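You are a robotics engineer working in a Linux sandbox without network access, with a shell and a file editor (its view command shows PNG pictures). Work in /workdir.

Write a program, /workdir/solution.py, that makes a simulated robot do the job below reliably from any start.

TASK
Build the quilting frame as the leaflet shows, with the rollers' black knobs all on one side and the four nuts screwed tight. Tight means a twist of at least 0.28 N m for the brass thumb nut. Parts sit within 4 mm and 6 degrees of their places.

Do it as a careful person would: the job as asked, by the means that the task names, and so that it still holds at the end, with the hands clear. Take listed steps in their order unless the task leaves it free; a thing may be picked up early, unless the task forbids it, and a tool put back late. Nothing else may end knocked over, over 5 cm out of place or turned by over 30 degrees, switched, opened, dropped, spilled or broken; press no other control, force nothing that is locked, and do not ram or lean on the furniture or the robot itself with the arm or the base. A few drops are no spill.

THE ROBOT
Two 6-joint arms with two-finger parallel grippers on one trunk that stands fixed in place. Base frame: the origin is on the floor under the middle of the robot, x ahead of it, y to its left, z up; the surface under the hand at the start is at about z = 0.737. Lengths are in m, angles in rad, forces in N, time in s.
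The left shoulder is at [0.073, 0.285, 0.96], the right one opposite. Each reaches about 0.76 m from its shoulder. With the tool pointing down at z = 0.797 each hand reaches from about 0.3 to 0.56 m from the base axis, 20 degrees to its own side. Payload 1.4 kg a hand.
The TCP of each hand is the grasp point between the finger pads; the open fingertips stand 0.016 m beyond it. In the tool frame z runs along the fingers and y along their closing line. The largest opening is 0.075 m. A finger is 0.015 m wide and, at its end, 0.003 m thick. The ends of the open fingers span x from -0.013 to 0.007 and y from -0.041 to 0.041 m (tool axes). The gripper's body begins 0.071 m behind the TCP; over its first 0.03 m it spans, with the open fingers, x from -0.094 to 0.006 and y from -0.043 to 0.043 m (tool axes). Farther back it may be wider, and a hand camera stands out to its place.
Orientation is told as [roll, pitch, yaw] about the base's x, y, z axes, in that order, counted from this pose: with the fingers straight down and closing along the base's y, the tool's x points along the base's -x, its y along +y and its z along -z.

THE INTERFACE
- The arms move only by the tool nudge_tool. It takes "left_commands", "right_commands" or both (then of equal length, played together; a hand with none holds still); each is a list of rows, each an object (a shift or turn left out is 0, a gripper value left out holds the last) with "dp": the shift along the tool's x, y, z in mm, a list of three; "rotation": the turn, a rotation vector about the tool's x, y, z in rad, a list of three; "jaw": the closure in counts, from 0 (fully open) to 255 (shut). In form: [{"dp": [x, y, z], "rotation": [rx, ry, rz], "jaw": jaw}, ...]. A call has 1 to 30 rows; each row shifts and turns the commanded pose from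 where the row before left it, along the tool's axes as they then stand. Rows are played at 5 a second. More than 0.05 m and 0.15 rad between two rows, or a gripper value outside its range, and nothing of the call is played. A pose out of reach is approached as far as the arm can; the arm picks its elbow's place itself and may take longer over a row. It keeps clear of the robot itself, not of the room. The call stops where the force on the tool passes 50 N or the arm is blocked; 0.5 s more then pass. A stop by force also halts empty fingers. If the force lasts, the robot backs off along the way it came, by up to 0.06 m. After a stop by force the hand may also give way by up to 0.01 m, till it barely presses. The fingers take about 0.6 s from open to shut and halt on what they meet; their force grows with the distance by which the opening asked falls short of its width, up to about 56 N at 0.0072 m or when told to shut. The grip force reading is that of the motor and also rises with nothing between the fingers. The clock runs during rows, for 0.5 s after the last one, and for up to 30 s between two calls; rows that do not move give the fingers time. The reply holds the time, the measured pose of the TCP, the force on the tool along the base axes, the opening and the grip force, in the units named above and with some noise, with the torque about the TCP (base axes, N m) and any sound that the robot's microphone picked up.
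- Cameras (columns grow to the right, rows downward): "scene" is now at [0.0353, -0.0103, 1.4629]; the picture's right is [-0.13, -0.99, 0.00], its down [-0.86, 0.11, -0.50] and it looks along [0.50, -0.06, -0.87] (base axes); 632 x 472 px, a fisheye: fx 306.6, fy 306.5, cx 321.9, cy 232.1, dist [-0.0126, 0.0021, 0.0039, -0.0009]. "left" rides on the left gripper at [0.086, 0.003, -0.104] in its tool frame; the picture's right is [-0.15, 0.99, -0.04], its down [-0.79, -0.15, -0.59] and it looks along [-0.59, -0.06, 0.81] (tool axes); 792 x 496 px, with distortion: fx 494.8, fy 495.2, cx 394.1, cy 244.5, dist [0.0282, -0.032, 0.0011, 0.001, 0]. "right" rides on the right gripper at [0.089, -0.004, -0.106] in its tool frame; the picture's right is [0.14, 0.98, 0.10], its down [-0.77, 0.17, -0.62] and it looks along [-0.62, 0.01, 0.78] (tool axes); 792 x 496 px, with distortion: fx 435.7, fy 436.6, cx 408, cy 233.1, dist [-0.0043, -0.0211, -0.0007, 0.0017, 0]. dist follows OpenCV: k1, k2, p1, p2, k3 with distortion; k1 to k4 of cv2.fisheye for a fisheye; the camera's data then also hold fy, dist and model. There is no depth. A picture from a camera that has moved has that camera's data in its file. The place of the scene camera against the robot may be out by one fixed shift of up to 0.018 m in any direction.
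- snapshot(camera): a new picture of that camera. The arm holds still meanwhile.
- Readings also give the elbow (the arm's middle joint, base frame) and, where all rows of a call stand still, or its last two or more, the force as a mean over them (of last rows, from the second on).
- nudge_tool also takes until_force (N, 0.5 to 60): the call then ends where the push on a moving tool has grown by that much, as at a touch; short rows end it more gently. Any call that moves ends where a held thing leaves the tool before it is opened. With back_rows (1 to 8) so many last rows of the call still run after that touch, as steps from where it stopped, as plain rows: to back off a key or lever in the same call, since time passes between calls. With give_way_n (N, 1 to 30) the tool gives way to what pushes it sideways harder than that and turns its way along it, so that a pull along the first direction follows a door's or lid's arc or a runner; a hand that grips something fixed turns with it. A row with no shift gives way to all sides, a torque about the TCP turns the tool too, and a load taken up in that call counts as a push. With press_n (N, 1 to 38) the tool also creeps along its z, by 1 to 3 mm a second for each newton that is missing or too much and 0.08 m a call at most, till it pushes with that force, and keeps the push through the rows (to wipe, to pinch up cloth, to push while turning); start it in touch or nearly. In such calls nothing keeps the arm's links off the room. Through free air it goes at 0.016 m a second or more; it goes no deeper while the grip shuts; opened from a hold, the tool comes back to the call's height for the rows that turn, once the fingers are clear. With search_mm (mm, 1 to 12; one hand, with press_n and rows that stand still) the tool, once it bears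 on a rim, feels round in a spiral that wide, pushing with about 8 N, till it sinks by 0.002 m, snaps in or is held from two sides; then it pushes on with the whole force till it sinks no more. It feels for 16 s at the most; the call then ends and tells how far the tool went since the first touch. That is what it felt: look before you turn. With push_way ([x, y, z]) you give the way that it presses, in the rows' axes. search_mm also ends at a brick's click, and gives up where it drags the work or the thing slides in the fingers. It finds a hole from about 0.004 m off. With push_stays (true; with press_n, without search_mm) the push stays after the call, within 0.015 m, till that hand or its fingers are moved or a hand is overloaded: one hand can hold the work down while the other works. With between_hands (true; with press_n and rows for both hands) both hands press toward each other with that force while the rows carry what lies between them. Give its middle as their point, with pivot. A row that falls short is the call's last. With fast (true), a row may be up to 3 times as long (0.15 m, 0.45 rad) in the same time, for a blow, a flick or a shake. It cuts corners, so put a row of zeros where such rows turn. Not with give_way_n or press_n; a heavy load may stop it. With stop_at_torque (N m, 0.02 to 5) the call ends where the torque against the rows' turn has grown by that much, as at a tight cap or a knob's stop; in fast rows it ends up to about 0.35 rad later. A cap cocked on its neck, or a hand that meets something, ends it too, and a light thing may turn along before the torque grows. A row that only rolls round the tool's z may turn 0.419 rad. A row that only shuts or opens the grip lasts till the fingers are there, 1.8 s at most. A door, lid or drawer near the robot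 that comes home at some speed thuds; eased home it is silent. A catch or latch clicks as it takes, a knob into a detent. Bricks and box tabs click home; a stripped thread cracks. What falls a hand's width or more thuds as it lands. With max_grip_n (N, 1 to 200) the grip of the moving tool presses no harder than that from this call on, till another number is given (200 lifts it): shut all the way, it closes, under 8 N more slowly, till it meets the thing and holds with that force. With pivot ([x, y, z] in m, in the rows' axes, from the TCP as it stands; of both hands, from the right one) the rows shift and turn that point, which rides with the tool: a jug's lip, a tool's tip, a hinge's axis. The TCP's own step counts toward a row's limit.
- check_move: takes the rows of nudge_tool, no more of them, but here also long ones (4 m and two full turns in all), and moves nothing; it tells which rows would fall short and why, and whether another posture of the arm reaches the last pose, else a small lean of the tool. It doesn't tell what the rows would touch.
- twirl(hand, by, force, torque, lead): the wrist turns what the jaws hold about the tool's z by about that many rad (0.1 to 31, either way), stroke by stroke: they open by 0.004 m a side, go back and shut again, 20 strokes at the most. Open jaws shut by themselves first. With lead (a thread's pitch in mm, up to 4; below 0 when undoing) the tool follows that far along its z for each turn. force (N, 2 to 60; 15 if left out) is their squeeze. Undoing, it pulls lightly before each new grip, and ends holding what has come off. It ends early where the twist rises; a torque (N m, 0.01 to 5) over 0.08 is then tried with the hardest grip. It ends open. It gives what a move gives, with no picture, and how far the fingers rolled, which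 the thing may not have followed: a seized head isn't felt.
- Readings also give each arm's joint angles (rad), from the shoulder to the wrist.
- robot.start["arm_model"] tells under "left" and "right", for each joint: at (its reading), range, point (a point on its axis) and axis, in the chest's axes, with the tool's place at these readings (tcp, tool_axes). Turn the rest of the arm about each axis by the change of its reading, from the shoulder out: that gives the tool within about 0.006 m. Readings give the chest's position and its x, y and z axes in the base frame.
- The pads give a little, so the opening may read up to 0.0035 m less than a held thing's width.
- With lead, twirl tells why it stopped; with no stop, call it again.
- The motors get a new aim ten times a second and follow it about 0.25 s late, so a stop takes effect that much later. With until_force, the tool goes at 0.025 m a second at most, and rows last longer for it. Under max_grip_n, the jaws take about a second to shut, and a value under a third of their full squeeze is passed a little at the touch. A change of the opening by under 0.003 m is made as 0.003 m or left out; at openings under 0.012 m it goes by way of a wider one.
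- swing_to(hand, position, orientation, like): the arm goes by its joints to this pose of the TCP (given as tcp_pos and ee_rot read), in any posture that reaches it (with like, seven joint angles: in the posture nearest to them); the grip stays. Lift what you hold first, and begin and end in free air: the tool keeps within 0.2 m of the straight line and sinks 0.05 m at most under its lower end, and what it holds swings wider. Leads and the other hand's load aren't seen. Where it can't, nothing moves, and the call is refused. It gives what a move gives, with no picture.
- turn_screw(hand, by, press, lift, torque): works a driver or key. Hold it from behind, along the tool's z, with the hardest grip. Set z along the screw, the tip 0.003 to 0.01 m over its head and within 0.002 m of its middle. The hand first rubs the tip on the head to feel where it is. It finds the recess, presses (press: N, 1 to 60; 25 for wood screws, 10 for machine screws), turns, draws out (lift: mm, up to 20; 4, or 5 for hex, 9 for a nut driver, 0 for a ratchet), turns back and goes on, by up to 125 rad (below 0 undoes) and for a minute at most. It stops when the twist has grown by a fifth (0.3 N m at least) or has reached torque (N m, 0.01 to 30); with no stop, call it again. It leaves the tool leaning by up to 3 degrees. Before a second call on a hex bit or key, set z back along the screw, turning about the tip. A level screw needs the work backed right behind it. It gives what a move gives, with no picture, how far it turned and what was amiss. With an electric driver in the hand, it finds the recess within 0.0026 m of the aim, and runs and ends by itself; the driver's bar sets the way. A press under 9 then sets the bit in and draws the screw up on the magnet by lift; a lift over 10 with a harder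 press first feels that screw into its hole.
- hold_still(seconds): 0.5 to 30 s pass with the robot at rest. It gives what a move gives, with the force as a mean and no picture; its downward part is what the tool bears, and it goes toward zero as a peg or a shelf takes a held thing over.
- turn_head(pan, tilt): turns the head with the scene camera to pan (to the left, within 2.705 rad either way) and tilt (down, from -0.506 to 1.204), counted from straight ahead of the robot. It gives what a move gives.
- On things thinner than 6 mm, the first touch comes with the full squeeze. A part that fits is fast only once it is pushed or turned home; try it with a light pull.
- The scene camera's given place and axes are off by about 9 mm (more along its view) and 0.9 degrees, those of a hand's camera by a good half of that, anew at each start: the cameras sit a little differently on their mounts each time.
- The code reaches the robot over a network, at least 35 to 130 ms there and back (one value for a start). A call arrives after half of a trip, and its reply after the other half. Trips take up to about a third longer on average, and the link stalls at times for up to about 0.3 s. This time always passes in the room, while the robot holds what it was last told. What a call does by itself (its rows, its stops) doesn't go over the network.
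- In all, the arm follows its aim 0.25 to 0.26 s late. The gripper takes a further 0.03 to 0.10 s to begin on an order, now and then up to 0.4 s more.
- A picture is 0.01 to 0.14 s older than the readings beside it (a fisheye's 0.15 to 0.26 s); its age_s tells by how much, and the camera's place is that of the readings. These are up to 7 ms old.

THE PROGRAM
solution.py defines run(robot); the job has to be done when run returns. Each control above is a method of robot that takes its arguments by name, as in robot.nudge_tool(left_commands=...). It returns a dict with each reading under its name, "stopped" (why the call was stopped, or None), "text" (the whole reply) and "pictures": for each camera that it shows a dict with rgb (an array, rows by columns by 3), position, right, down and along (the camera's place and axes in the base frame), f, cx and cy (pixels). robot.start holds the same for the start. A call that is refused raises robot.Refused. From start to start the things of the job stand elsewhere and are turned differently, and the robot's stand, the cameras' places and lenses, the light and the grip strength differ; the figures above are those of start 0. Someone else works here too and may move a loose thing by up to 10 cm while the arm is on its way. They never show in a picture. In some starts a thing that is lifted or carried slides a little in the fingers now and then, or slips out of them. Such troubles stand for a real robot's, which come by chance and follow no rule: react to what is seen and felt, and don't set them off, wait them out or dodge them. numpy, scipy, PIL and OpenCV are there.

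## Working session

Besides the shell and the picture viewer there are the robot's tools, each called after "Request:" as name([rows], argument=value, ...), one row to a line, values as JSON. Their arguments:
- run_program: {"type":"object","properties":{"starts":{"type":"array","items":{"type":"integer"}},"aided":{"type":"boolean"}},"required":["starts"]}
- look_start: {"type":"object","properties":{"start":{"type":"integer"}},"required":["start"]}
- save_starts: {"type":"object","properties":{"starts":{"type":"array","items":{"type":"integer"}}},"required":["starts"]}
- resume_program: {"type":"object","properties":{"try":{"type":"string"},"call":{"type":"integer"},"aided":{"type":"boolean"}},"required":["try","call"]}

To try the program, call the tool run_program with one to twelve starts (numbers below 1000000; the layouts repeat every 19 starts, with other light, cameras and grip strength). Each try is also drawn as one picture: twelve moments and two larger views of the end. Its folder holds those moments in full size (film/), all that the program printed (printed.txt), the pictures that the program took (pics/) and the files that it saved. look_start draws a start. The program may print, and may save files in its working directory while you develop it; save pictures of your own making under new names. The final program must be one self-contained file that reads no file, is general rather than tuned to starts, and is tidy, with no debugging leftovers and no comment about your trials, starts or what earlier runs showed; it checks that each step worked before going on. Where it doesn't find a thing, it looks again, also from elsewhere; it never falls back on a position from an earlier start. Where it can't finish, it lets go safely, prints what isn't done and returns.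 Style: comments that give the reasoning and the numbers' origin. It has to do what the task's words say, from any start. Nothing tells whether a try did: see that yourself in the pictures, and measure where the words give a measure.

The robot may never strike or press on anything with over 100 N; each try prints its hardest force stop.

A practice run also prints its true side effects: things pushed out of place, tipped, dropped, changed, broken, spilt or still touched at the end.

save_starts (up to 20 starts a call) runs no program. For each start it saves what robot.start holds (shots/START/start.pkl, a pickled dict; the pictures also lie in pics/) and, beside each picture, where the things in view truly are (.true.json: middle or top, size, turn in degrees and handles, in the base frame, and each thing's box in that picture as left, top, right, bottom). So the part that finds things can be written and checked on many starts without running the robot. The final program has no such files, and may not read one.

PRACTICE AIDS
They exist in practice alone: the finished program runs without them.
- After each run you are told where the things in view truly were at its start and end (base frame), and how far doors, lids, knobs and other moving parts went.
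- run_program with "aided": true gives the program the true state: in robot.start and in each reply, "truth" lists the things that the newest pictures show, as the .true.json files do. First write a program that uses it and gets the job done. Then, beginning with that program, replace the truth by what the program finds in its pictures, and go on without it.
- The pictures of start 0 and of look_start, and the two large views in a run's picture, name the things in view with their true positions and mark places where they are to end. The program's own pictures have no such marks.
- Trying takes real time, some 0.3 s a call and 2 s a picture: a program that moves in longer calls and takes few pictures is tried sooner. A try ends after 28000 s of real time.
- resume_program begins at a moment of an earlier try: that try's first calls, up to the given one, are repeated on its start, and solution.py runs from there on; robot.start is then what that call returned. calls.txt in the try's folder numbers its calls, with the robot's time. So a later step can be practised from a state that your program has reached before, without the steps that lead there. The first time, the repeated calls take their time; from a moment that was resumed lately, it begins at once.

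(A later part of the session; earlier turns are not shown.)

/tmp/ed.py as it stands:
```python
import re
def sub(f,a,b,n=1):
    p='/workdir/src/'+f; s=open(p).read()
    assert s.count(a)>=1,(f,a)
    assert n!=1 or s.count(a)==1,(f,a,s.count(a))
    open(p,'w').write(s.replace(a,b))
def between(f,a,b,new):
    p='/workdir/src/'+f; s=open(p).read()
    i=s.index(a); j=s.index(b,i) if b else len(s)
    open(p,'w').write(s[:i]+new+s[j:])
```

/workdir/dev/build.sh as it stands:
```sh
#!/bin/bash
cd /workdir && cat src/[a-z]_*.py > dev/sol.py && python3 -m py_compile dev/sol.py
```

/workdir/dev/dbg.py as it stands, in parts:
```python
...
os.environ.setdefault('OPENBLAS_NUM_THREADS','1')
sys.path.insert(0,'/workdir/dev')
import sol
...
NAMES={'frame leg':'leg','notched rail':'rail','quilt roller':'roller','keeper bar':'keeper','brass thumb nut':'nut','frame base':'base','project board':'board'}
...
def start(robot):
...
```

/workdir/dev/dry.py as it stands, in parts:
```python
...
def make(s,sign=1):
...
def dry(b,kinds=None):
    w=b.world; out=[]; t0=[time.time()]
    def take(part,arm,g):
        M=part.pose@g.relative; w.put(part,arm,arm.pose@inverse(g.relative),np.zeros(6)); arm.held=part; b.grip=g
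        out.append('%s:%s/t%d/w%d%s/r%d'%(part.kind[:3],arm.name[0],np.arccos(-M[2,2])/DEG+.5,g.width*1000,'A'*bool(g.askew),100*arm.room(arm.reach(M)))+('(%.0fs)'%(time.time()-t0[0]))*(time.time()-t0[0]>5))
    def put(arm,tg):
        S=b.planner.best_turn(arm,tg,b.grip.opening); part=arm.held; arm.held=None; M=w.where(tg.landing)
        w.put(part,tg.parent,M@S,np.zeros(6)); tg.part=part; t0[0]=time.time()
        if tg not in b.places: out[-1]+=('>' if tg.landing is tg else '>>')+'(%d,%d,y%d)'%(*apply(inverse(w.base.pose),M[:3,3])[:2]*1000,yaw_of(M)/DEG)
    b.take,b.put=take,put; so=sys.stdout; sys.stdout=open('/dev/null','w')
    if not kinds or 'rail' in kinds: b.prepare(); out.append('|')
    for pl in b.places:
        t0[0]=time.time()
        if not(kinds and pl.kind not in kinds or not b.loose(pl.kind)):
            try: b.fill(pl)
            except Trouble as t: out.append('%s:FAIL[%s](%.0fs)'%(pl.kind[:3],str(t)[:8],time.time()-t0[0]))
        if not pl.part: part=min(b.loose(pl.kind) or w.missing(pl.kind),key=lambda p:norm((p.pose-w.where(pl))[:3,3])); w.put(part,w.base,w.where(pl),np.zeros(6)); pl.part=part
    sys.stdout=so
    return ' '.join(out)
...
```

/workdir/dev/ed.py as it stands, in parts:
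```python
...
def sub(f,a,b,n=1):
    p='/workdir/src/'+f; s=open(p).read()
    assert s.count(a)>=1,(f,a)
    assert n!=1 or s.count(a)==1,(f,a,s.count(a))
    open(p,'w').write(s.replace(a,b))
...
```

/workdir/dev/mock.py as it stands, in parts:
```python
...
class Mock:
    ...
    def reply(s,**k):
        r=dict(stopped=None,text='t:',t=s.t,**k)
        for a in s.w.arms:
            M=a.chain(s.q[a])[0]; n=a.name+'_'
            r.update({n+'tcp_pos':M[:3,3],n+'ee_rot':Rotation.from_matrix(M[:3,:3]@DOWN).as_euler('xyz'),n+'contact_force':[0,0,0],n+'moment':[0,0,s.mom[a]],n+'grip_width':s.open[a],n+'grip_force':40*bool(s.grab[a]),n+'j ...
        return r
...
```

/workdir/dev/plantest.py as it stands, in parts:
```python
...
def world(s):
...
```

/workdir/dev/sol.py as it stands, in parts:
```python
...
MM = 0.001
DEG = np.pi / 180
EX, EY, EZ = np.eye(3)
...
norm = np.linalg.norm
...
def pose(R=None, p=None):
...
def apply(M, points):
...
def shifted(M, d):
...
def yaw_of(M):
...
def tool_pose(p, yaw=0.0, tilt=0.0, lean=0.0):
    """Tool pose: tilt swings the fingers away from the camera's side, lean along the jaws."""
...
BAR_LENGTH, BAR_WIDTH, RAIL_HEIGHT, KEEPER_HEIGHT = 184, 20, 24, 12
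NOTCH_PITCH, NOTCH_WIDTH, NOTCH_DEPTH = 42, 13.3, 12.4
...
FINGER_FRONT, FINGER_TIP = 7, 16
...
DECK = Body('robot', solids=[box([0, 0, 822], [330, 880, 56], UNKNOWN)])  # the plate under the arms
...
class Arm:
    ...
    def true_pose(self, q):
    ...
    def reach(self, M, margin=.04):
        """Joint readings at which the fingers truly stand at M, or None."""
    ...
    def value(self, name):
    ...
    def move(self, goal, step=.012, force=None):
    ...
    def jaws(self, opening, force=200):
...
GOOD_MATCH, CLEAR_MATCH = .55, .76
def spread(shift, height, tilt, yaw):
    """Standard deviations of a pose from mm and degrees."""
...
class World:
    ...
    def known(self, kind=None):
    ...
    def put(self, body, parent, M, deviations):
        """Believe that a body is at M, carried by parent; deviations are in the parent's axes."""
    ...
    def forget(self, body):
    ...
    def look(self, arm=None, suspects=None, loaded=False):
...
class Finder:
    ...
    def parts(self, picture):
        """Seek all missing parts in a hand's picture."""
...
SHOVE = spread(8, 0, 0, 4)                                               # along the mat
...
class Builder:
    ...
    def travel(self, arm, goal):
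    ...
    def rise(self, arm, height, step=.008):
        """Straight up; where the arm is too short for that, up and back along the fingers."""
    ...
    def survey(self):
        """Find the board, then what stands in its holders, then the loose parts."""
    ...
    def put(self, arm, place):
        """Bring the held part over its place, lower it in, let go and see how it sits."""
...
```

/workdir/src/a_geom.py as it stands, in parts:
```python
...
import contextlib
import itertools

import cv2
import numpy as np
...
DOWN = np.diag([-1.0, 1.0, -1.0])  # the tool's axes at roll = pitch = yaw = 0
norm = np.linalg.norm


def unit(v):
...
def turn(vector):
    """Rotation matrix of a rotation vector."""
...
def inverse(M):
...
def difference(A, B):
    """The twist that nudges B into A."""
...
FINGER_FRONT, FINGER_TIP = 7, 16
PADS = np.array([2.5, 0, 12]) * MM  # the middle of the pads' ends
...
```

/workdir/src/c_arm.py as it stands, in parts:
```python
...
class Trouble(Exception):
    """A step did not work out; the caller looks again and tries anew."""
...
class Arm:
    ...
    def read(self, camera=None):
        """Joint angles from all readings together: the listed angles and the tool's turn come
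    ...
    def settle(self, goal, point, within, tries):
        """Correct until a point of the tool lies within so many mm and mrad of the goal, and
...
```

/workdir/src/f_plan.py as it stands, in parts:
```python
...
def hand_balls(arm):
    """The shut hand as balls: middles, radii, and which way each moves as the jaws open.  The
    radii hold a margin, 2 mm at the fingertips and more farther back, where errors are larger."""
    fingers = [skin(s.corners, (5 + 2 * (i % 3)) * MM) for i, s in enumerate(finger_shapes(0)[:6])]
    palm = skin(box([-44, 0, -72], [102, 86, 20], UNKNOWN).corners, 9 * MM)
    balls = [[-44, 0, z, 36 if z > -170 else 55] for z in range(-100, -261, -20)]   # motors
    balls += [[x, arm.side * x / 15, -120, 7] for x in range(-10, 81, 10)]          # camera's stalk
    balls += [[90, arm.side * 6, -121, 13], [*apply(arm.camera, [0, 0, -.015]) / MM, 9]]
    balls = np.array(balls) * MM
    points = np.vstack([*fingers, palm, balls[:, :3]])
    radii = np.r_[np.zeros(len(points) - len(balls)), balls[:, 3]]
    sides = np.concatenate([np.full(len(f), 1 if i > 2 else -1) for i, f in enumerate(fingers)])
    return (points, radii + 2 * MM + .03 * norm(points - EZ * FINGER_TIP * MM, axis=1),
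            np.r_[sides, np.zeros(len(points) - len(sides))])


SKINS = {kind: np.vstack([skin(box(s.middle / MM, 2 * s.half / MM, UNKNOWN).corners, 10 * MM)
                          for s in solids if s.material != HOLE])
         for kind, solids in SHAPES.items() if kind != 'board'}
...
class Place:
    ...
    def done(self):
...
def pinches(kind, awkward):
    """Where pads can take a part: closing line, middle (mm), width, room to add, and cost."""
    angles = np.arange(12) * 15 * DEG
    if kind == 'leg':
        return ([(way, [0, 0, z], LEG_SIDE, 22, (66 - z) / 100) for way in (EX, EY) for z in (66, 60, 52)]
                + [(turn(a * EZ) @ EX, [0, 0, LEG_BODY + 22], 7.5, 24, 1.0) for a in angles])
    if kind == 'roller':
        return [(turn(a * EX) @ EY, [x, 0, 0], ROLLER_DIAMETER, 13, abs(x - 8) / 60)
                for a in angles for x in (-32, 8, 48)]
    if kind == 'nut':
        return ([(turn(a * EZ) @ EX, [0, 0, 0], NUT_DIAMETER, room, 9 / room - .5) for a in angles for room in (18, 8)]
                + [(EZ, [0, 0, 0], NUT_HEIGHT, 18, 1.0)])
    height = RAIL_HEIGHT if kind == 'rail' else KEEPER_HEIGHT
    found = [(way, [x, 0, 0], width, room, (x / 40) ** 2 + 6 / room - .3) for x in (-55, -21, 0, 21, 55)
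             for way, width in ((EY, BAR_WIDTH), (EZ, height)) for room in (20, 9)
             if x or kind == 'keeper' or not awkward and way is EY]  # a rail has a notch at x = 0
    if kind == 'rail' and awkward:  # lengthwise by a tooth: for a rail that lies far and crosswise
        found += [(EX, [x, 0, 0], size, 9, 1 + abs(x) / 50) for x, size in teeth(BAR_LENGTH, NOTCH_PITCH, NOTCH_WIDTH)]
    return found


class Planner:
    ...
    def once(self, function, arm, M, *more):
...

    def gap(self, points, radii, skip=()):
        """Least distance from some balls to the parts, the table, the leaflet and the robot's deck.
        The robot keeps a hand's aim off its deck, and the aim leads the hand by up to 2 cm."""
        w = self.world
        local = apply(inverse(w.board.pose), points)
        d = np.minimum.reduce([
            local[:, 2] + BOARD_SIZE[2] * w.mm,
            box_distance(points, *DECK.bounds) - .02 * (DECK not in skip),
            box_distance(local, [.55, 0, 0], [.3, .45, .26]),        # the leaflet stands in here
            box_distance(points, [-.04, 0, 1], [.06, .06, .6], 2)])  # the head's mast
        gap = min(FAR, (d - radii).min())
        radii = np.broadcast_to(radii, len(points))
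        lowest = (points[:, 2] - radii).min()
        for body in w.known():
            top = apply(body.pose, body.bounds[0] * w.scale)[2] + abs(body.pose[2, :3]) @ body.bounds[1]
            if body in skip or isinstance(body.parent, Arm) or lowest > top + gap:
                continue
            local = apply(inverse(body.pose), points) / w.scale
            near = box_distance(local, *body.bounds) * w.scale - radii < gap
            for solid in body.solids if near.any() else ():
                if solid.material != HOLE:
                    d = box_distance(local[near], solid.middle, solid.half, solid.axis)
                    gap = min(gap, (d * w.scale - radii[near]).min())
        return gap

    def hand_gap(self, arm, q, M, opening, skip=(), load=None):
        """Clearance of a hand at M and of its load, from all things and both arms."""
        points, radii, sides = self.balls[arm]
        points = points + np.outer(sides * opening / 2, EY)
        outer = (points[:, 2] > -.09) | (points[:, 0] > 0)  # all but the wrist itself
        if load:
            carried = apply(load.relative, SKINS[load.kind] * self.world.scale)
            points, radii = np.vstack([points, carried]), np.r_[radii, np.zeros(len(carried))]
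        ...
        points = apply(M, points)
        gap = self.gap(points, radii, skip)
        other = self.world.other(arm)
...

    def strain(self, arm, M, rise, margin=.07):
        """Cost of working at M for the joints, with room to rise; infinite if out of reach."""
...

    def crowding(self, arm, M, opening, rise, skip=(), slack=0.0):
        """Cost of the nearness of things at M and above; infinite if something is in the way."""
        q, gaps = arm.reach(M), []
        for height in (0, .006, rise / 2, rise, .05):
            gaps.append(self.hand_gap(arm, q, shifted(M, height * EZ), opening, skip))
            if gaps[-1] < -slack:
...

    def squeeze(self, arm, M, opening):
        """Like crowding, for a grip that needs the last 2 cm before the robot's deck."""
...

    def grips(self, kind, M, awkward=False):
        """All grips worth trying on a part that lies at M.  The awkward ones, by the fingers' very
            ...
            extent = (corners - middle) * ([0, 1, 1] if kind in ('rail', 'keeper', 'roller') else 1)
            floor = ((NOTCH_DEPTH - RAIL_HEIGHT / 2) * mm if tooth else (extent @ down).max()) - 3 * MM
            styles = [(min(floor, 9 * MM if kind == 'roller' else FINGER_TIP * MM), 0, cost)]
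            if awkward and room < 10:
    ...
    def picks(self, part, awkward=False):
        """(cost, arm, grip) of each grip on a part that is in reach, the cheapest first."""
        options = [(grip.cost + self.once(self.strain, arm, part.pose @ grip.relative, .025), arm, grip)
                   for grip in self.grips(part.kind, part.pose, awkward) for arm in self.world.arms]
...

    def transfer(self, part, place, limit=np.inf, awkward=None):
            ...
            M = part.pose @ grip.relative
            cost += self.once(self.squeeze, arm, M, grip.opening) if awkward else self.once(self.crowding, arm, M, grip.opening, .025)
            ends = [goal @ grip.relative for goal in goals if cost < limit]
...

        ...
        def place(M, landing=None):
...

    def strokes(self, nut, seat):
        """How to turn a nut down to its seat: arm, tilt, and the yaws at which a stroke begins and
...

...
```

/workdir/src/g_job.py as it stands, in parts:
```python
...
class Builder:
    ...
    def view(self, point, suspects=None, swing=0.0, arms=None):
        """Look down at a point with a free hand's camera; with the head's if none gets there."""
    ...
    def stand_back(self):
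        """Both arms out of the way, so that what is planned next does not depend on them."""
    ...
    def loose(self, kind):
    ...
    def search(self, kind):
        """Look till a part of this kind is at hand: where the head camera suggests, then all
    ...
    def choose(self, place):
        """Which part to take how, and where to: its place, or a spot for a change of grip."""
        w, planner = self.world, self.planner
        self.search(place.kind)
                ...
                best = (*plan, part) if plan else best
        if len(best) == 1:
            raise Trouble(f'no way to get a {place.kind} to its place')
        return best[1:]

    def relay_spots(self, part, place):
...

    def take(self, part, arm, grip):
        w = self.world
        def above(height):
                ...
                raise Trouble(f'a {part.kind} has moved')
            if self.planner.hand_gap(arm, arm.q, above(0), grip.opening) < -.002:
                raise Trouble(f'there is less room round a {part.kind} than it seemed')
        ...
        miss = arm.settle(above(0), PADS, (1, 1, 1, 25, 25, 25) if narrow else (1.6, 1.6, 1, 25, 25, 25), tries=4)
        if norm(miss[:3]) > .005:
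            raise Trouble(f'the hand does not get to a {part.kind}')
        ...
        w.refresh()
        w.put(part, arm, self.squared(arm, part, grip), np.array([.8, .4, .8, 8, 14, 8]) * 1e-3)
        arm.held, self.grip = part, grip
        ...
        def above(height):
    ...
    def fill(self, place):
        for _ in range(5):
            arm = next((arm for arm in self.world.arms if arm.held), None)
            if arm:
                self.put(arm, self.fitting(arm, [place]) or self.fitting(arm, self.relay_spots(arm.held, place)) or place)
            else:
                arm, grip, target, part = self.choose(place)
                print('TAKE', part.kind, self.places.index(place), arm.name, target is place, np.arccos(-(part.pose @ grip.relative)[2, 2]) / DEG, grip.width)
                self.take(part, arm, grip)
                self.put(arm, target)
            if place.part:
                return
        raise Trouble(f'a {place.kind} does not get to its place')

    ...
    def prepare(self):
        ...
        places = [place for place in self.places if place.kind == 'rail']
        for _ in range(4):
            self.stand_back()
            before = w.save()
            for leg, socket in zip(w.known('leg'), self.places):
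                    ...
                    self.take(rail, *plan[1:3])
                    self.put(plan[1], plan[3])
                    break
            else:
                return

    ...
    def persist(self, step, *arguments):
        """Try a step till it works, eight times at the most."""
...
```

```bash
cd /workdir && cat > solution.py <<'EOF'
import sys; sys.path.insert(0,'/workdir/dev')
from dbg import *
@logged
def run(robot):
    b=start(robot); w=b.world; b.survey(); r=w.link.robot
    def true(part):
        ts=[t for t in r.truth if NAMES.get(t['name'])==part.kind]; t=min(ts,key=lambda t:norm(part.pose[:3,3]-t['centre'])); return np.r_[np.array(t['centre'])*1000,t['yaw'],t['tilt']]
    def drag(part,a,point,yaw,tilt,lean,d,F):
        M=tool_pose([0,0,0],yaw*DEG,tilt*DEG,lean*DEG); tips=apply(M,np.array([[x,y,16] for x in(-3,7) for y in(-2.6,2.6)])*MM); low=tips[tips[:,2]<tips[:,2].min()+1e-4].mean(0)
        def at(h): return shifted(M,apply(part.pose,np.array(point)*w.mm)-low+h*EZ)
        a.jaws(0,20); b.travel(a,at(.03)); w.look(a); a.move(at(.008),.005); w.look(a); t0=true(part); S=at(0)
        a.move(S,.003,-F*EZ); f=a.value('contact_force'); a.move(shifted(S,d),.004,-F*EZ); went=a.true_pose(a.q)[:3,3]-S[:3,3]; b.rise(a,.03)
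        w.put(part,w.board,shifted(part.pose,went*[.7,.7,0]),spread(12,0,0,4)); w.look(a,{part:SHOVE})
        print('!',part.kind,tilt,lean,F,'went',went*1000,'part',true(part)-t0,f)
    rail=max(w.known('rail'),key=lambda p:p.pose[0,3]); a=w.arms[1]; s=-np.sign(rail.pose[1,0]); d=rail.pose[:3,0]*s*.03
    yaw=yaw_of(rail.pose)/DEG%180
    for F in (2,5): drag(rail,a,[s*58,0,12],yaw,0,-52,d,F)
    drag(rail,a,[s*58,0,12],yaw-180,0,52,d,3)
    k=min(w.known('keeper'),key=lambda p:p.pose[0,3])
    for tilt,F in ((0,3),(25,3),(25,7)): drag(k,a,[0,0,6],0,tilt,0,EY*.02,F)
    n=min(w.known('nut'),key=lambda p:p.pose[1,3])
    drag(n,a,[0,0,7],0,0,0,-EY*.02,3)
EOF
python3 - <<'EOF'
import sys; sys.path.insert(0,'/workdir/dev')
from sol import *
print(tool_pose([0,0,0],96*DEG,0,-52*DEG)[:3,2])
EOF
```

```text
[ 0.78369395  0.08236955 -0.61566148]
```

Request:
run_program(starts=[4], aided=true)

```text
start 4: the program ran to its end; ended at 182 s after 87 calls; force stops 0; side effects: none; picture: runs/027_start4/film.png
truly, at the start (base frame, m): frame leg middle [0.473, -0.389, 0.819], turned 95.0 degrees; frame leg middle [0.539, -0.383, 0.819], turned 95.0 degrees; frame leg middle [0.604, -0.378, 0.819], turned 95.0 degrees; frame leg middle [0.669, -0.373, 0.819], turned 95.0 degrees; notched rail middle [0.527, 0.178, 0.764], turned -165.0 degrees; notched rail middle [0.708, -0.039, 0.755], turned -84.0 degrees; quilt roller middle [0.511, 0.357, 0.77], turned 5.0 degrees; quilt roller middle [0.516, 0.301, 0.77], turned 5.0 degrees; quilt roller middle [0.52, 0.245, 0.77], turned 5.0 degrees; keeper bar middle [0.451, -0.298, 0.758], turned 174.0 degrees; keeper bar middle [0.625, -0.319, 0.758], turned 14.0 degrees; brass thumb nut middle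 [0.444, 0.072, 0.759], turned -146.0 degrees; brass thumb nut middle [0.437, -0.005, 0.759], turned 36.0 degrees; brass thumb nut middle [0.448, -0.049, 0.759], turned 68.0 degrees; brass thumb nut middle [0.453, -0.086, 0.759], turned -52.0 degrees
truly, at the end (base frame, m): frame leg middle [0.473, -0.389, 0.819], turned 95.0 degrees; frame leg middle [0.539, -0.383, 0.819], turned 95.0 degrees; frame leg middle [0.604, -0.378, 0.819], turned 95.0 degrees; frame leg middle [0.669, -0.373, 0.819], turned 95.0 degrees; notched rail middle [0.527, 0.178, 0.764], turned -165.0 degrees; notched rail middle [0.711, -0.059, 0.755], turned -84.0 degrees; quilt roller middle [0.511, 0.357, 0.77], turned 5.0 degrees; quilt roller middle [0.516, 0.301, 0.77], turned 5.0 degrees; quilt roller middle [0.52, 0.245, 0.77], turned 5.0 degrees; keeper bar middle [0.451, -0.298, 0.758], turned 174.0 degrees; keeper bar middle [0.625, -0.319, 0.758], turned 14.0 degrees; brass thumb nut middle [0.444, 0.072, 0.759], turned -146.0 degrees; brass thumb nut middle [0.437, -0.005, 0.759], turned 36.0 degrees; brass thumb nut middle [0.448, -0.049, 0.759], turned 68.0 degrees; brass thumb nut middle [0.453, -0.085, 0.759], turned -53.0 degrees; project board middle [0.541, -0.012, 0.759], turned -85.0 degrees
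! rail 0 -52 2 went [  6.  -28.3   0. ] part [ 1. -3.  0.  0.  0.] [-16.5  -7.1   6.6]
! rail 0 -52 5 went [  3.6 -20.9  -1.7] part [  2. -17.   0.   0.   0.] [-13.6  -5.4   9.9]
! rail 0 52 3 went [  3.1 -24.5  -0.8] part [0. 0. 0. 0. 0.] [-12.   -3.8   6.9]
! keeper 0 0 3 went [ 2.4 14.3  1.3] part [0. 0. 0. 0. 0.] [-0.1  0.4  7.3]
! keeper 25 0 3 went [-0.6 17.   0.6] part [0. 0. 0. 0. 0.] [-1.  -1.5  9.6]
! keeper 25 0 7 went [-2.2  4.3  0.7] part [0. 0. 0. 0. 0.] [-2.  -1.5 13.5]
! nut 0 0 3 went [ -2.7 -20.4  -3.7] part [ 0.  1.  0. -1.  0.] [-1.9 -2.7  7.9]
real 174 s, cpu 32 s
```

```bash
cd /workdir && cat > /tmp/e.py <<'EOF'
import sys; sys.path.insert(0,'/workdir/dev')
from ed import *
f='f_plan.py'
sub(f,'''    """The shut hand as balls: middles, radii, and which way each moves as the jaws open.  The
    radii hold a margin, 2 mm at the fingertips and more farther back, where errors are larger."""''',
'''    """The shut hand as balls: middles, radii with 2 mm to spare, and which way each moves as the
    jaws open."""''')
sub(f,'''    return (points, radii + 2 * MM + .03 * norm(points - EZ * FINGER_TIP * MM, axis=1),
            np.r_[sides, np.zeros(len(points) - len(sides))])''','''    return points, radii + 2 * MM, np.r_[sides, np.zeros(len(points) - len(sides))]''')
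sub(f,'''    def gap(self, points, radii, skip=()):
        """Least distance from some balls to the parts, the table, the leaflet and the robot's deck.
        The robot keeps a hand's aim off its deck, and the aim leads the hand by up to 2 cm."""''',
'''    def gap(self, points, radii, skip=(), lead=0.0):
        """Least distance from some balls to the parts, the table, the leaflet and the robot's deck.
        The robot keeps a hand's aim off its deck, so there the aim's lead counts too."""''')
sub(f,"- .02 * (DECK not in skip),","- lead,")
sub(f,'''    def hand_gap(self, arm, q, M, opening, skip=(), load=None):
        """Clearance of a hand at M and of its load, from all things and both arms."""
        points, radii, sides = self.balls[arm]
''','''    def hand_gap(self, arm, q, M, opening, skip=(), load=None, wary=True):
        """Clearance of a hand at M and of its load, from all things and both arms.  wary: allow
        for an error of 0.03 rad about the fingertips, and for an aim that leads by 2 cm."""
        points, radii, sides = self.balls[arm]
        radii = radii + wary * .03 * norm(points - EZ * FINGER_TIP * MM, axis=1)
''')
sub(f,"gap = self.gap(points, radii, skip)","gap = self.gap(points, radii, skip, wary * .02)")
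sub(f,"rise, skip=(), slack=0.0):","rise, skip=(), slack=0.0, wary=True):")
sub(f,"shifted(M, height * EZ), opening, skip))","shifted(M, height * EZ), opening, skip, wary=wary))")
between(f,"    def squeeze(","    def grips(",'''    def squeeze(self, arm, M, opening, rise):
        """Like crowding, but the hand may use up its margins, at a price."""
        cost = self.crowding(arm, M, opening, rise, wary=False)
        return cost if cost == np.inf else cost - min(0, self.hand_gap(arm, arm.reach(M), M, opening)) / .004

''')
sub(f,"cost += self.once(self.squeeze, arm, M, grip.opening) if awkward else self.once(self.crowding, arm, M, grip.opening, .025)",
 "cost += self.once(self.squeeze if awkward else self.crowding, arm, M, grip.opening, .025)")
sub(f,'''        options = [(grip.cost + self.once(self.strain, arm, part.pose @ grip.relative, .025), arm, grip)''',
'''        margin = .04 if awkward else .07
        options = [(grip.cost + self.once(self.strain, arm, part.pose @ grip.relative, .025, margin), arm, grip)''')
sub(f,'''        found += [(EX, [x, 0, 0], size, 9, 1 + abs(x) / 50) for x, size in teeth(BAR_LENGTH, NOTCH_PITCH, NOTCH_WIDTH)]''',
'''        found += [(EX, [x, 0, z], size, 8, .5 + abs(x) / 50 + z / 15)
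                  for x, size in teeth(BAR_LENGTH, NOTCH_PITCH, NOTCH_WIDTH) for z in (7, 15)]''')
sub(f,'''            floor = ((NOTCH_DEPTH - RAIL_HEIGHT / 2) * mm if tooth else (extent @ down).max()) - 3 * MM
''','''            floor = (extent @ down).max() - 3 * MM - tooth * (down[2] < -.7) * (RAIL_HEIGHT - NOTCH_DEPTH) * mm
''')
f='g_job.py'
sub(f,"if self.planner.hand_gap(arm, arm.q, above(0), grip.opening) < -.002:","if self.planner.hand_gap(arm, arm.q, above(0), grip.opening, wary=False) < -.002:")
sub(f,"np.array([.8, .4, .8, 8, 14, 8]) * 1e-3)","np.array([.8, .4, .8, 8 + 500 * grip.askew, 14, 8]) * 1e-3)")
EOF
python3 /tmp/e.py; bash dev/build.sh
(timeout 560 python3 dev/dry.py rail,keeper 0 1 10 16 > /tmp/d1.txt 2>&1 &); timeout 560 python3 dev/dry.py rail 4 23 42 61 80 -80 2>&1 | tail -20; sleep 15; cat /tmp/d1.txt
cat > solution.py <<'EOF'
import sys; sys.path.insert(0,'/workdir/dev')
from dbg import *
@logged
def run(robot):
    b=start(robot); w=b.world
    b.persist(b.survey); b.persist(b.prepare); b.stand_back()
    print('! rails',[(r.pose[:3,3]*1000,round(r.pose[2,2],1)) for r in w.known('rail')])
EOF
```

```text
4 | rai:l/t30/w18/r55 rai:FAIL[no way t](2s)
23 rai:r/t48/w40/r8>(-81,-234,y5) | rai:l/t30/w18/r55 rai:r/t30/w18/r71
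42 | rai:l/t23/w18/r51 rai:FAIL[no way t](2s)
61 | rai:l/t23/w18/r51 rai:FAIL[no way t](2s)
80 | rai:l/t23/w18/r51 rai:FAIL[no way t](5s)
-80 | rai:l/t23/w18/r51 rai:FAIL[no way t](4s)
0 | rai:l/t23/w19/r83 rai:r/t15/w19/r60 kee:r/t38/w19/r39 kee:r/t14/w19A/r45(10s)>(0,0,y-4) kee:r/t15/w19/r46
1 rai:r/t43/w28/r7>(-84,-293,y1) | rai:l/t23/w19/r72 rai:r/t38/w19/r84 kee:l/t53/w19/r26 kee:r/t30/w19/r82
10 rai:r/t53/w26/r27>(-129,-116,y93) | rai:l/t23/w18/r56 rai:r/t45/w18/r60 kee:r/t23/w18/r29>(-154,-233,y93) kee:l/t23/w18/r27 kee:r/t38/w18/r68
16 rai:l/t8/w28/r85(10s)>(-34,-49,y-57) | rai:l/t15/w19/r82 rai:r/t15/w19/r31 kee:l/t15/w19/r44 kee:r/t15/w19/r68
```

```bash
cd /workdir && cat > /tmp/e.py <<'EOF'
import sys; sys.path.insert(0,'/workdir/dev')
from ed import *
f='f_plan.py'
sub(f,'''    def strokes(''','''    def pushes(self, part):
        """How the fingers' straight edges can slide a part: direction, where the fingertips start,
        and whether that is in a notch."""
        w, M = self.world, part.pose
        points, middle = apply(M, SKINS[part.kind] * w.scale), apply(M, part.bounds[0] * w.scale)
        axis = M[:3, 2 if part.kind == 'leg' else 0] * [1, 1, 0] + 1e-6 * EX
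        for angle in np.arange(0, 360, 30 if part.kind == 'nut' else 180) * DEG:
            way = turn(angle * EZ) @ unit(axis)
            behind = middle + way * (((points - middle) @ way).min() - .007)
            yield way, np.r_[behind[:2], points[:, 2].min() + .004], False
            if part.kind == 'rail' and M[2, 2] > -.5:
                notch = middle + (NOTCH_PITCH * way + 10 * M[:3, 2]) * w.mm
                yield way, np.r_[notch[:2], points[:, 2].max() - .002], True

    def shove(self, part):
        """For a part that no grip can take: the cheapest (cost, arm, hand's pose, shift, in a notch)
        that slides it to where one can, or None."""
        best, limit, actual = None, np.inf, part.pose
        core = apply(actual, SKINS[part.kind] * self.world.scale - 3 * MM * np.sign(SKINS[part.kind]))
        for way, point, notch in self.pushes(part):
            hands = []
            for arm, lean in itertools.product(self.world.arms, np.arange(-60, 61, 7.5) * DEG):
                # Tilted by half their wedge's angle, the fingers sink deepest into a notch.
                M = tool_pose(0 * EZ, np.arctan2(-way[1], -way[0]), notch * 22 * DEG, lean)
                corner = apply(M, np.array([FINGER_FRONT, 0, FINGER_TIP]) * MM) - abs(np.sin(lean)) * 3 * MM * EZ
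                M = shifted(M, point - corner)
                if self.strain(arm, M, .03) < np.inf:
                    hands.append((lean ** 2 + self.crowding(arm, M, 0, .03, (part,) * notch, wary=False), arm, M))
            for shift in np.outer(np.arange(1, 9) * .02, way):
                if self.gap(core + shift, 0, (part,)) < 0:
                    break
                hands = [(cost, arm, M) for cost, arm, M in hands
                         if cost + self.strain(arm, shifted(M, shift), .03) < limit
                         and self.hand_gap(arm, arm.reach(M), shifted(M, shift), 0, (part,), wary=False) > 0]
                if hands:
                    cost, arm, M = min(((cost + self.strain(arm, M, .03) + 15 * norm(shift), arm, M)
                                        for cost, arm, M in hands), key=first)
                    part.pose = shifted(actual, shift)
                    cost += self.easiest(part, limit - cost)
                    part.pose = actual
                    if cost < limit:
                        best, limit = (cost, arm, M, shift, notch), cost
        return best

    def easiest(self, part, limit):
        """Cost of the easiest grip on a part; infinite if there is none within a limit."""
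        least = np.inf
        for cost, arm, grip in self.picks(part, awkward=True):
            if cost < min(least, limit) - .3:
                least = min(least, cost + self.once(self.squeeze, arm, part.pose @ grip.relative, grip.opening, .025))
        return least

    def strokes(''')
import re
for g in ('f_plan.py','g_job.py','c_arm.py'):
    p='/workdir/src/'+g; s=open(p).read()
    s=re.sub(r'key=lambda (option|spot|end): \1\[0\]','key=by_cost',s).replace('key=first','key=by_cost'); open(p,'w').write(s)
sub('a_geom.py','''norm = np.linalg.norm
''','''norm = np.linalg.norm
by_cost = operator.itemgetter(0)   # options are tuples that begin with their cost
''')
sub('a_geom.py','import itertools\n','import itertools\nimport operator\n')
f='g_job.py'
sub(f,'''        if len(best) == 1:
            raise Trouble(f'no way to get a {place.kind} to its place')
        return best[1:]
''','''        return best[1:]
''')
sub(f,'''its place, or a spot for a change of grip."""''','''its place, or a spot for a change of grip.
        Empty if there is no way."""''')
sub(f,'''            else:
                arm, grip, target, part = self.choose(place)
''','''            elif plan := self.choose(place):
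                arm, grip, target, part = plan
''')
sub(f,'''                self.put(arm, target)
''','''                self.put(arm, target)
            elif not any(self.shove(part) for part in self.loose(place.kind)):
                raise Trouble(f'there is no way to get a {place.kind} to its place')
''')
sub(f,'''                    self.put(plan[1], plan[3])
                    break
''','''                    self.put(plan[1], plan[3])
                if plan or self.shove(rail):
                    break
''')
sub(f,'''        for _ in range(4):
            self.stand_back()
''','''        for _ in range(5):
            self.search('rail')
            self.stand_back()
''')
sub(f,'''    def take(self, part, arm, grip):''','''    def shove(self, part):
        """Slide a part to where it can be gripped; False if that cannot be done."""
        w, plan = self.world, self.planner.shove(part)
        if not plan:
            return False
        _, arm, M, shift, notch = plan
        print('TAKE shove', part.kind, plan[0], arm.name, np.arccos(-M[2, 2]) / DEG, shift * 1000, notch)
        relative = inverse(part.pose) @ M
        arm.jaws(0, 12)
        self.approach(part, arm, relative, (.012, .004))
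        arm.settle(shifted(part.pose @ relative, notch * .004 * EZ), PADS, (2, 2, 1.5, 40, 40, 40), tries=3)
        for goal in (part.pose @ relative, shifted(part.pose @ relative, shift)):
            arm.move(goal, .005, -4 * EZ if notch else None)
        w.put(part, part.parent, shifted(part.pose, shift), SHOVE)
        w.forget(part)  # it may have turned or stayed behind
        self.rise(arm, .04)
        self.finder.parts(self.view(part.pose[:3, 3]))
        return True

    def approach(self, part, arm, relative, heights):
        """Come down on a pose on a part by way of some heights, looking before each."""
        w = self.world
        self.travel(arm, shifted(part.pose @ relative, .04 * EZ))
        for height in heights:
            before = part.pose
            w.look(arm, {w.base: SHOVE, part: SHOVE})
            if part.match < GOOD_MATCH - .05 and part.seen > 8:
                w.forget(part)
                raise Trouble(f'a {part.kind} is no longer where it was')
            if norm(difference(part.pose, before) * [1, 1, 1, 0, 0, .06]) > .008:
                raise Trouble(f'a {part.kind} has moved')
            goal = shifted(part.pose @ relative, height * EZ)
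            if self.planner.hand_gap(arm, arm.q, part.pose @ relative, arm.opening, (part,), wary=False) < -.002:
                raise Trouble(f'there is less room round a {part.kind} than it seemed')
            arm.move(goal, .007)

    def take(self, part, arm, grip):''')
between(f,'''        w = self.world

        def above(height):
            return shifted(part.pose @ grip.relative''','''        if norm(miss[:3]) > .005:''','''        w = self.world
        arm.jaws(grip.opening)
        self.approach(part, arm, grip.relative, (.016, .004))
        side = 1 if grip.opening - grip.width < .012 else 1.6
        miss = arm.settle(part.pose @ grip.relative, PADS, (side, side, 1, 25, 25, 25), tries=4)
''')
EOF
python3 /tmp/e.py; bash dev/build.sh
python3 - <<'EOF'
p='/workdir/dev/dry.py'; s=open(p).read()
s=s.replace("    b.take,b.put=take,put;","""    def shove(part):
        pl=b.planner.shove(part)
        if pl: out.append('shove:%s/c%.1f/t%d/%s/n%d(%.0fs)'%(pl[1].name[0],pl[0],np.arccos(-pl[2][2,2])/DEG,(pl[3][:2]*1000).round(),pl[4],time.time()-t0[0])); w.put(part,w.board,shifted(part.pose,pl[3]),np.zeros(6)); t0[0]=time.time()
        return bool(pl)
    b.shove=shove; b.take,b.put=take,put;""")
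open(p,'w').write(s)
EOF
(timeout 560 python3 dev/dry.py rail 80 -80 118 > /tmp/d1.txt 2>&1 &); timeout 560 python3 dev/dry.py rail 4 23 42 61 2>&1 | tail -20; sleep 25; cat /tmp/d1.txt
```

```text
4 shove:r/c4.5/t49/[ 10. -99.]/n1(9s) rai:r/t50/w26/r19>(-81,-234,y5) | rai:l/t30/w18/r55 rai:r/t30/w18/r71
23 rai:r/t48/w40/r8>(-81,-234,y5) | rai:l/t30/w18/r55 rai:r/t30/w18/r71
42 shove:r/c4.5/t49/[ 12. -99.]/n1(9s) rai:r/t50/w26/r19>(-81,-234,y5) | rai:l/t23/w18/r51 rai:r/t30/w18/r75
61 shove:r/c4.6/t49/[ 10. -99.]/n1(11s) rai:r/t50/w26/r17>(-81,-234,y5) | rai:l/t23/w18/r51 rai:r/t30/w18/r75
80 shove:r/c5.4/t49/[ 10. -99.]/n1(17s) rai:r/t50/w26/r18(5s)>>(-81,-234,y5) | rai:l/t23/w18/r51 rai:r/t30/w18/r75
-80 | rai:l/t23/w18/r51 rai:FAIL[there is](4s)
118 shove:r/c5.4/t49/[   8. -120.]/n1(14s) rai:r/t50/w26/r24(6s)>>(-81,-234,y5) | rai:l/t30/w18/r55 rai:r/t30/w18/r71
```

```bash
cd /workdir && cat > /tmp/t.py <<'EOF'
import sys; sys.path.insert(0,'/workdir/dev')
from dry import *
b,w,T=make(80,-1); P=b.planner
part=max(w.known('rail'),key=lambda r:r.pose[0,3]); a=w.arms[1]; print(part.pose[:3,2])
part.pose=shifted(part.pose,part.pose[:3,0]*.12)
for g in P.grips('rail',part.pose,True):
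    M=part.pose@g.relative; t=np.arccos(-M[2,2])/DEG
    if g.width>.035 and M[1,3]<part.pose[1,3] and M[0,2]>0 and 44<t<56 and M[0,0]<0:
        q=a.reach(M,-9); print(round(t),apply(g.relative,[.002,0,.016])*1000,q is not None and round(q[2]-a.crook,2),[round(P.hand_gap(a,a.q,M,g.opening,sk,wary=False)*1000,1) for sk in((),(part,))])
EOF
python3 /tmp/t.py; python3 dev/mont.py pics/a.png 2 1 $(ls runs/021_start80/dbg/*.jpg | tail -2)
```

```text
[1.  0.1 0. ]
45 [65.9  2.8 12.5] False [np.float64(-4.4), np.float64(1.0)]
48 [65.9  2.7 12.7] False [np.float64(-4.5), np.float64(1.0)]
50 [65.9  2.5 13. ] 0.3 [np.float64(-4.9), np.float64(1.0)]
53 [65.9  2.4 13.2] 0.47 [np.float64(-5.6), np.float64(-3.8)]
55 [65.9  2.3 13.4] 0.58 [np.float64(-10.8), np.float64(-10.8)]
45 [65.9 -4.9  7. ] False [np.float64(-2.9), np.float64(8.7)]
48 [65.9 -5.1  7. ] 0.22 [np.float64(-3.3), np.float64(8.7)]
50 [65.9 -5.2  7. ] 0.43 [np.float64(-3.6), np.float64(8.7)]
53 [65.9 -5.3  7.1] 0.56 [np.float64(-3.9), np.float64(3.9)]
55 [65.9 -5.5  7.1] 0.67 [np.float64(-4.3), np.float64(-3.0)]
45 [65.9  2.8 20. ] False [np.float64(-1.2), np.float64(1.0)]
48 [65.9  2.7 20.2] False [np.float64(-1.9), np.float64(1.0)]
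50 [65.9  2.5 20.5] False [np.float64(-2.2), np.float64(1.0)]
53 [65.9  2.4 20.7] 0.32 [np.float64(-3.8), np.float64(-3.8)]
55 [65.9  2.3 20.9] 0.47 [np.float64(-10.8), np.float64(-10.8)]
45 [65.9 -4.9 14.5] False [np.float64(0.4), np.float64(8.7)]
48 [65.9 -5.1 14.5] False [np.float64(-0.0), np.float64(8.7)]
50 [65.9 -5.2 14.5] 0.26 [np.float64(-0.4), np.float64(8.7)]
53 [65.9 -5.3 14.6] 0.45 [np.float64(-0.7), np.float64(3.9)]
55 [65.9 -5.5 14.6] 0.57 [np.float64(-3.0), np.float64(-3.0)]
```

View /workdir/pics/a.png

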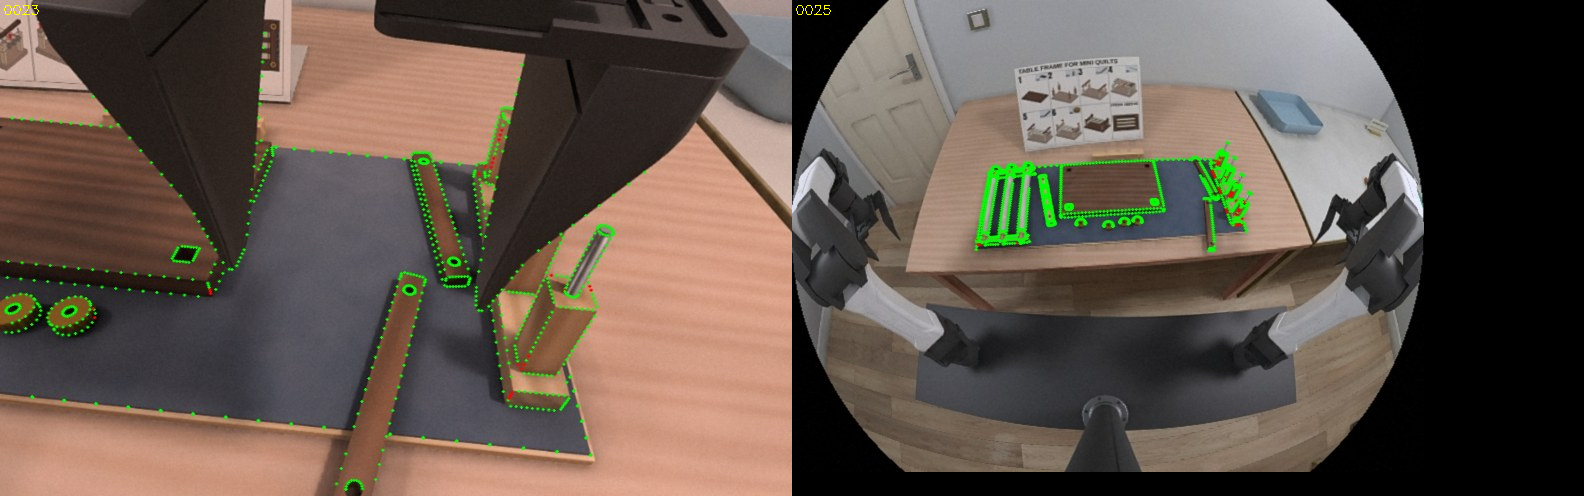

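```bash
cd /workdir && sed -i 's/for z in (7, 15)\]/for z in (7, 17)]/' src/f_plan.py && bash dev/build.sh && timeout 500 python3 dev/dry.py rail -80
```

```text
-80 shove:r/c7.8/t55/[  13. -119.]/n1(16s) rai:r/t53/w26/r8(18s)>(-154,-93,y94) rai:r/t19/w22A/r48(24s)>>(-81,-234,y5) | rai:l/t23/w18/r51 rai:r/t30/w18/r75
```

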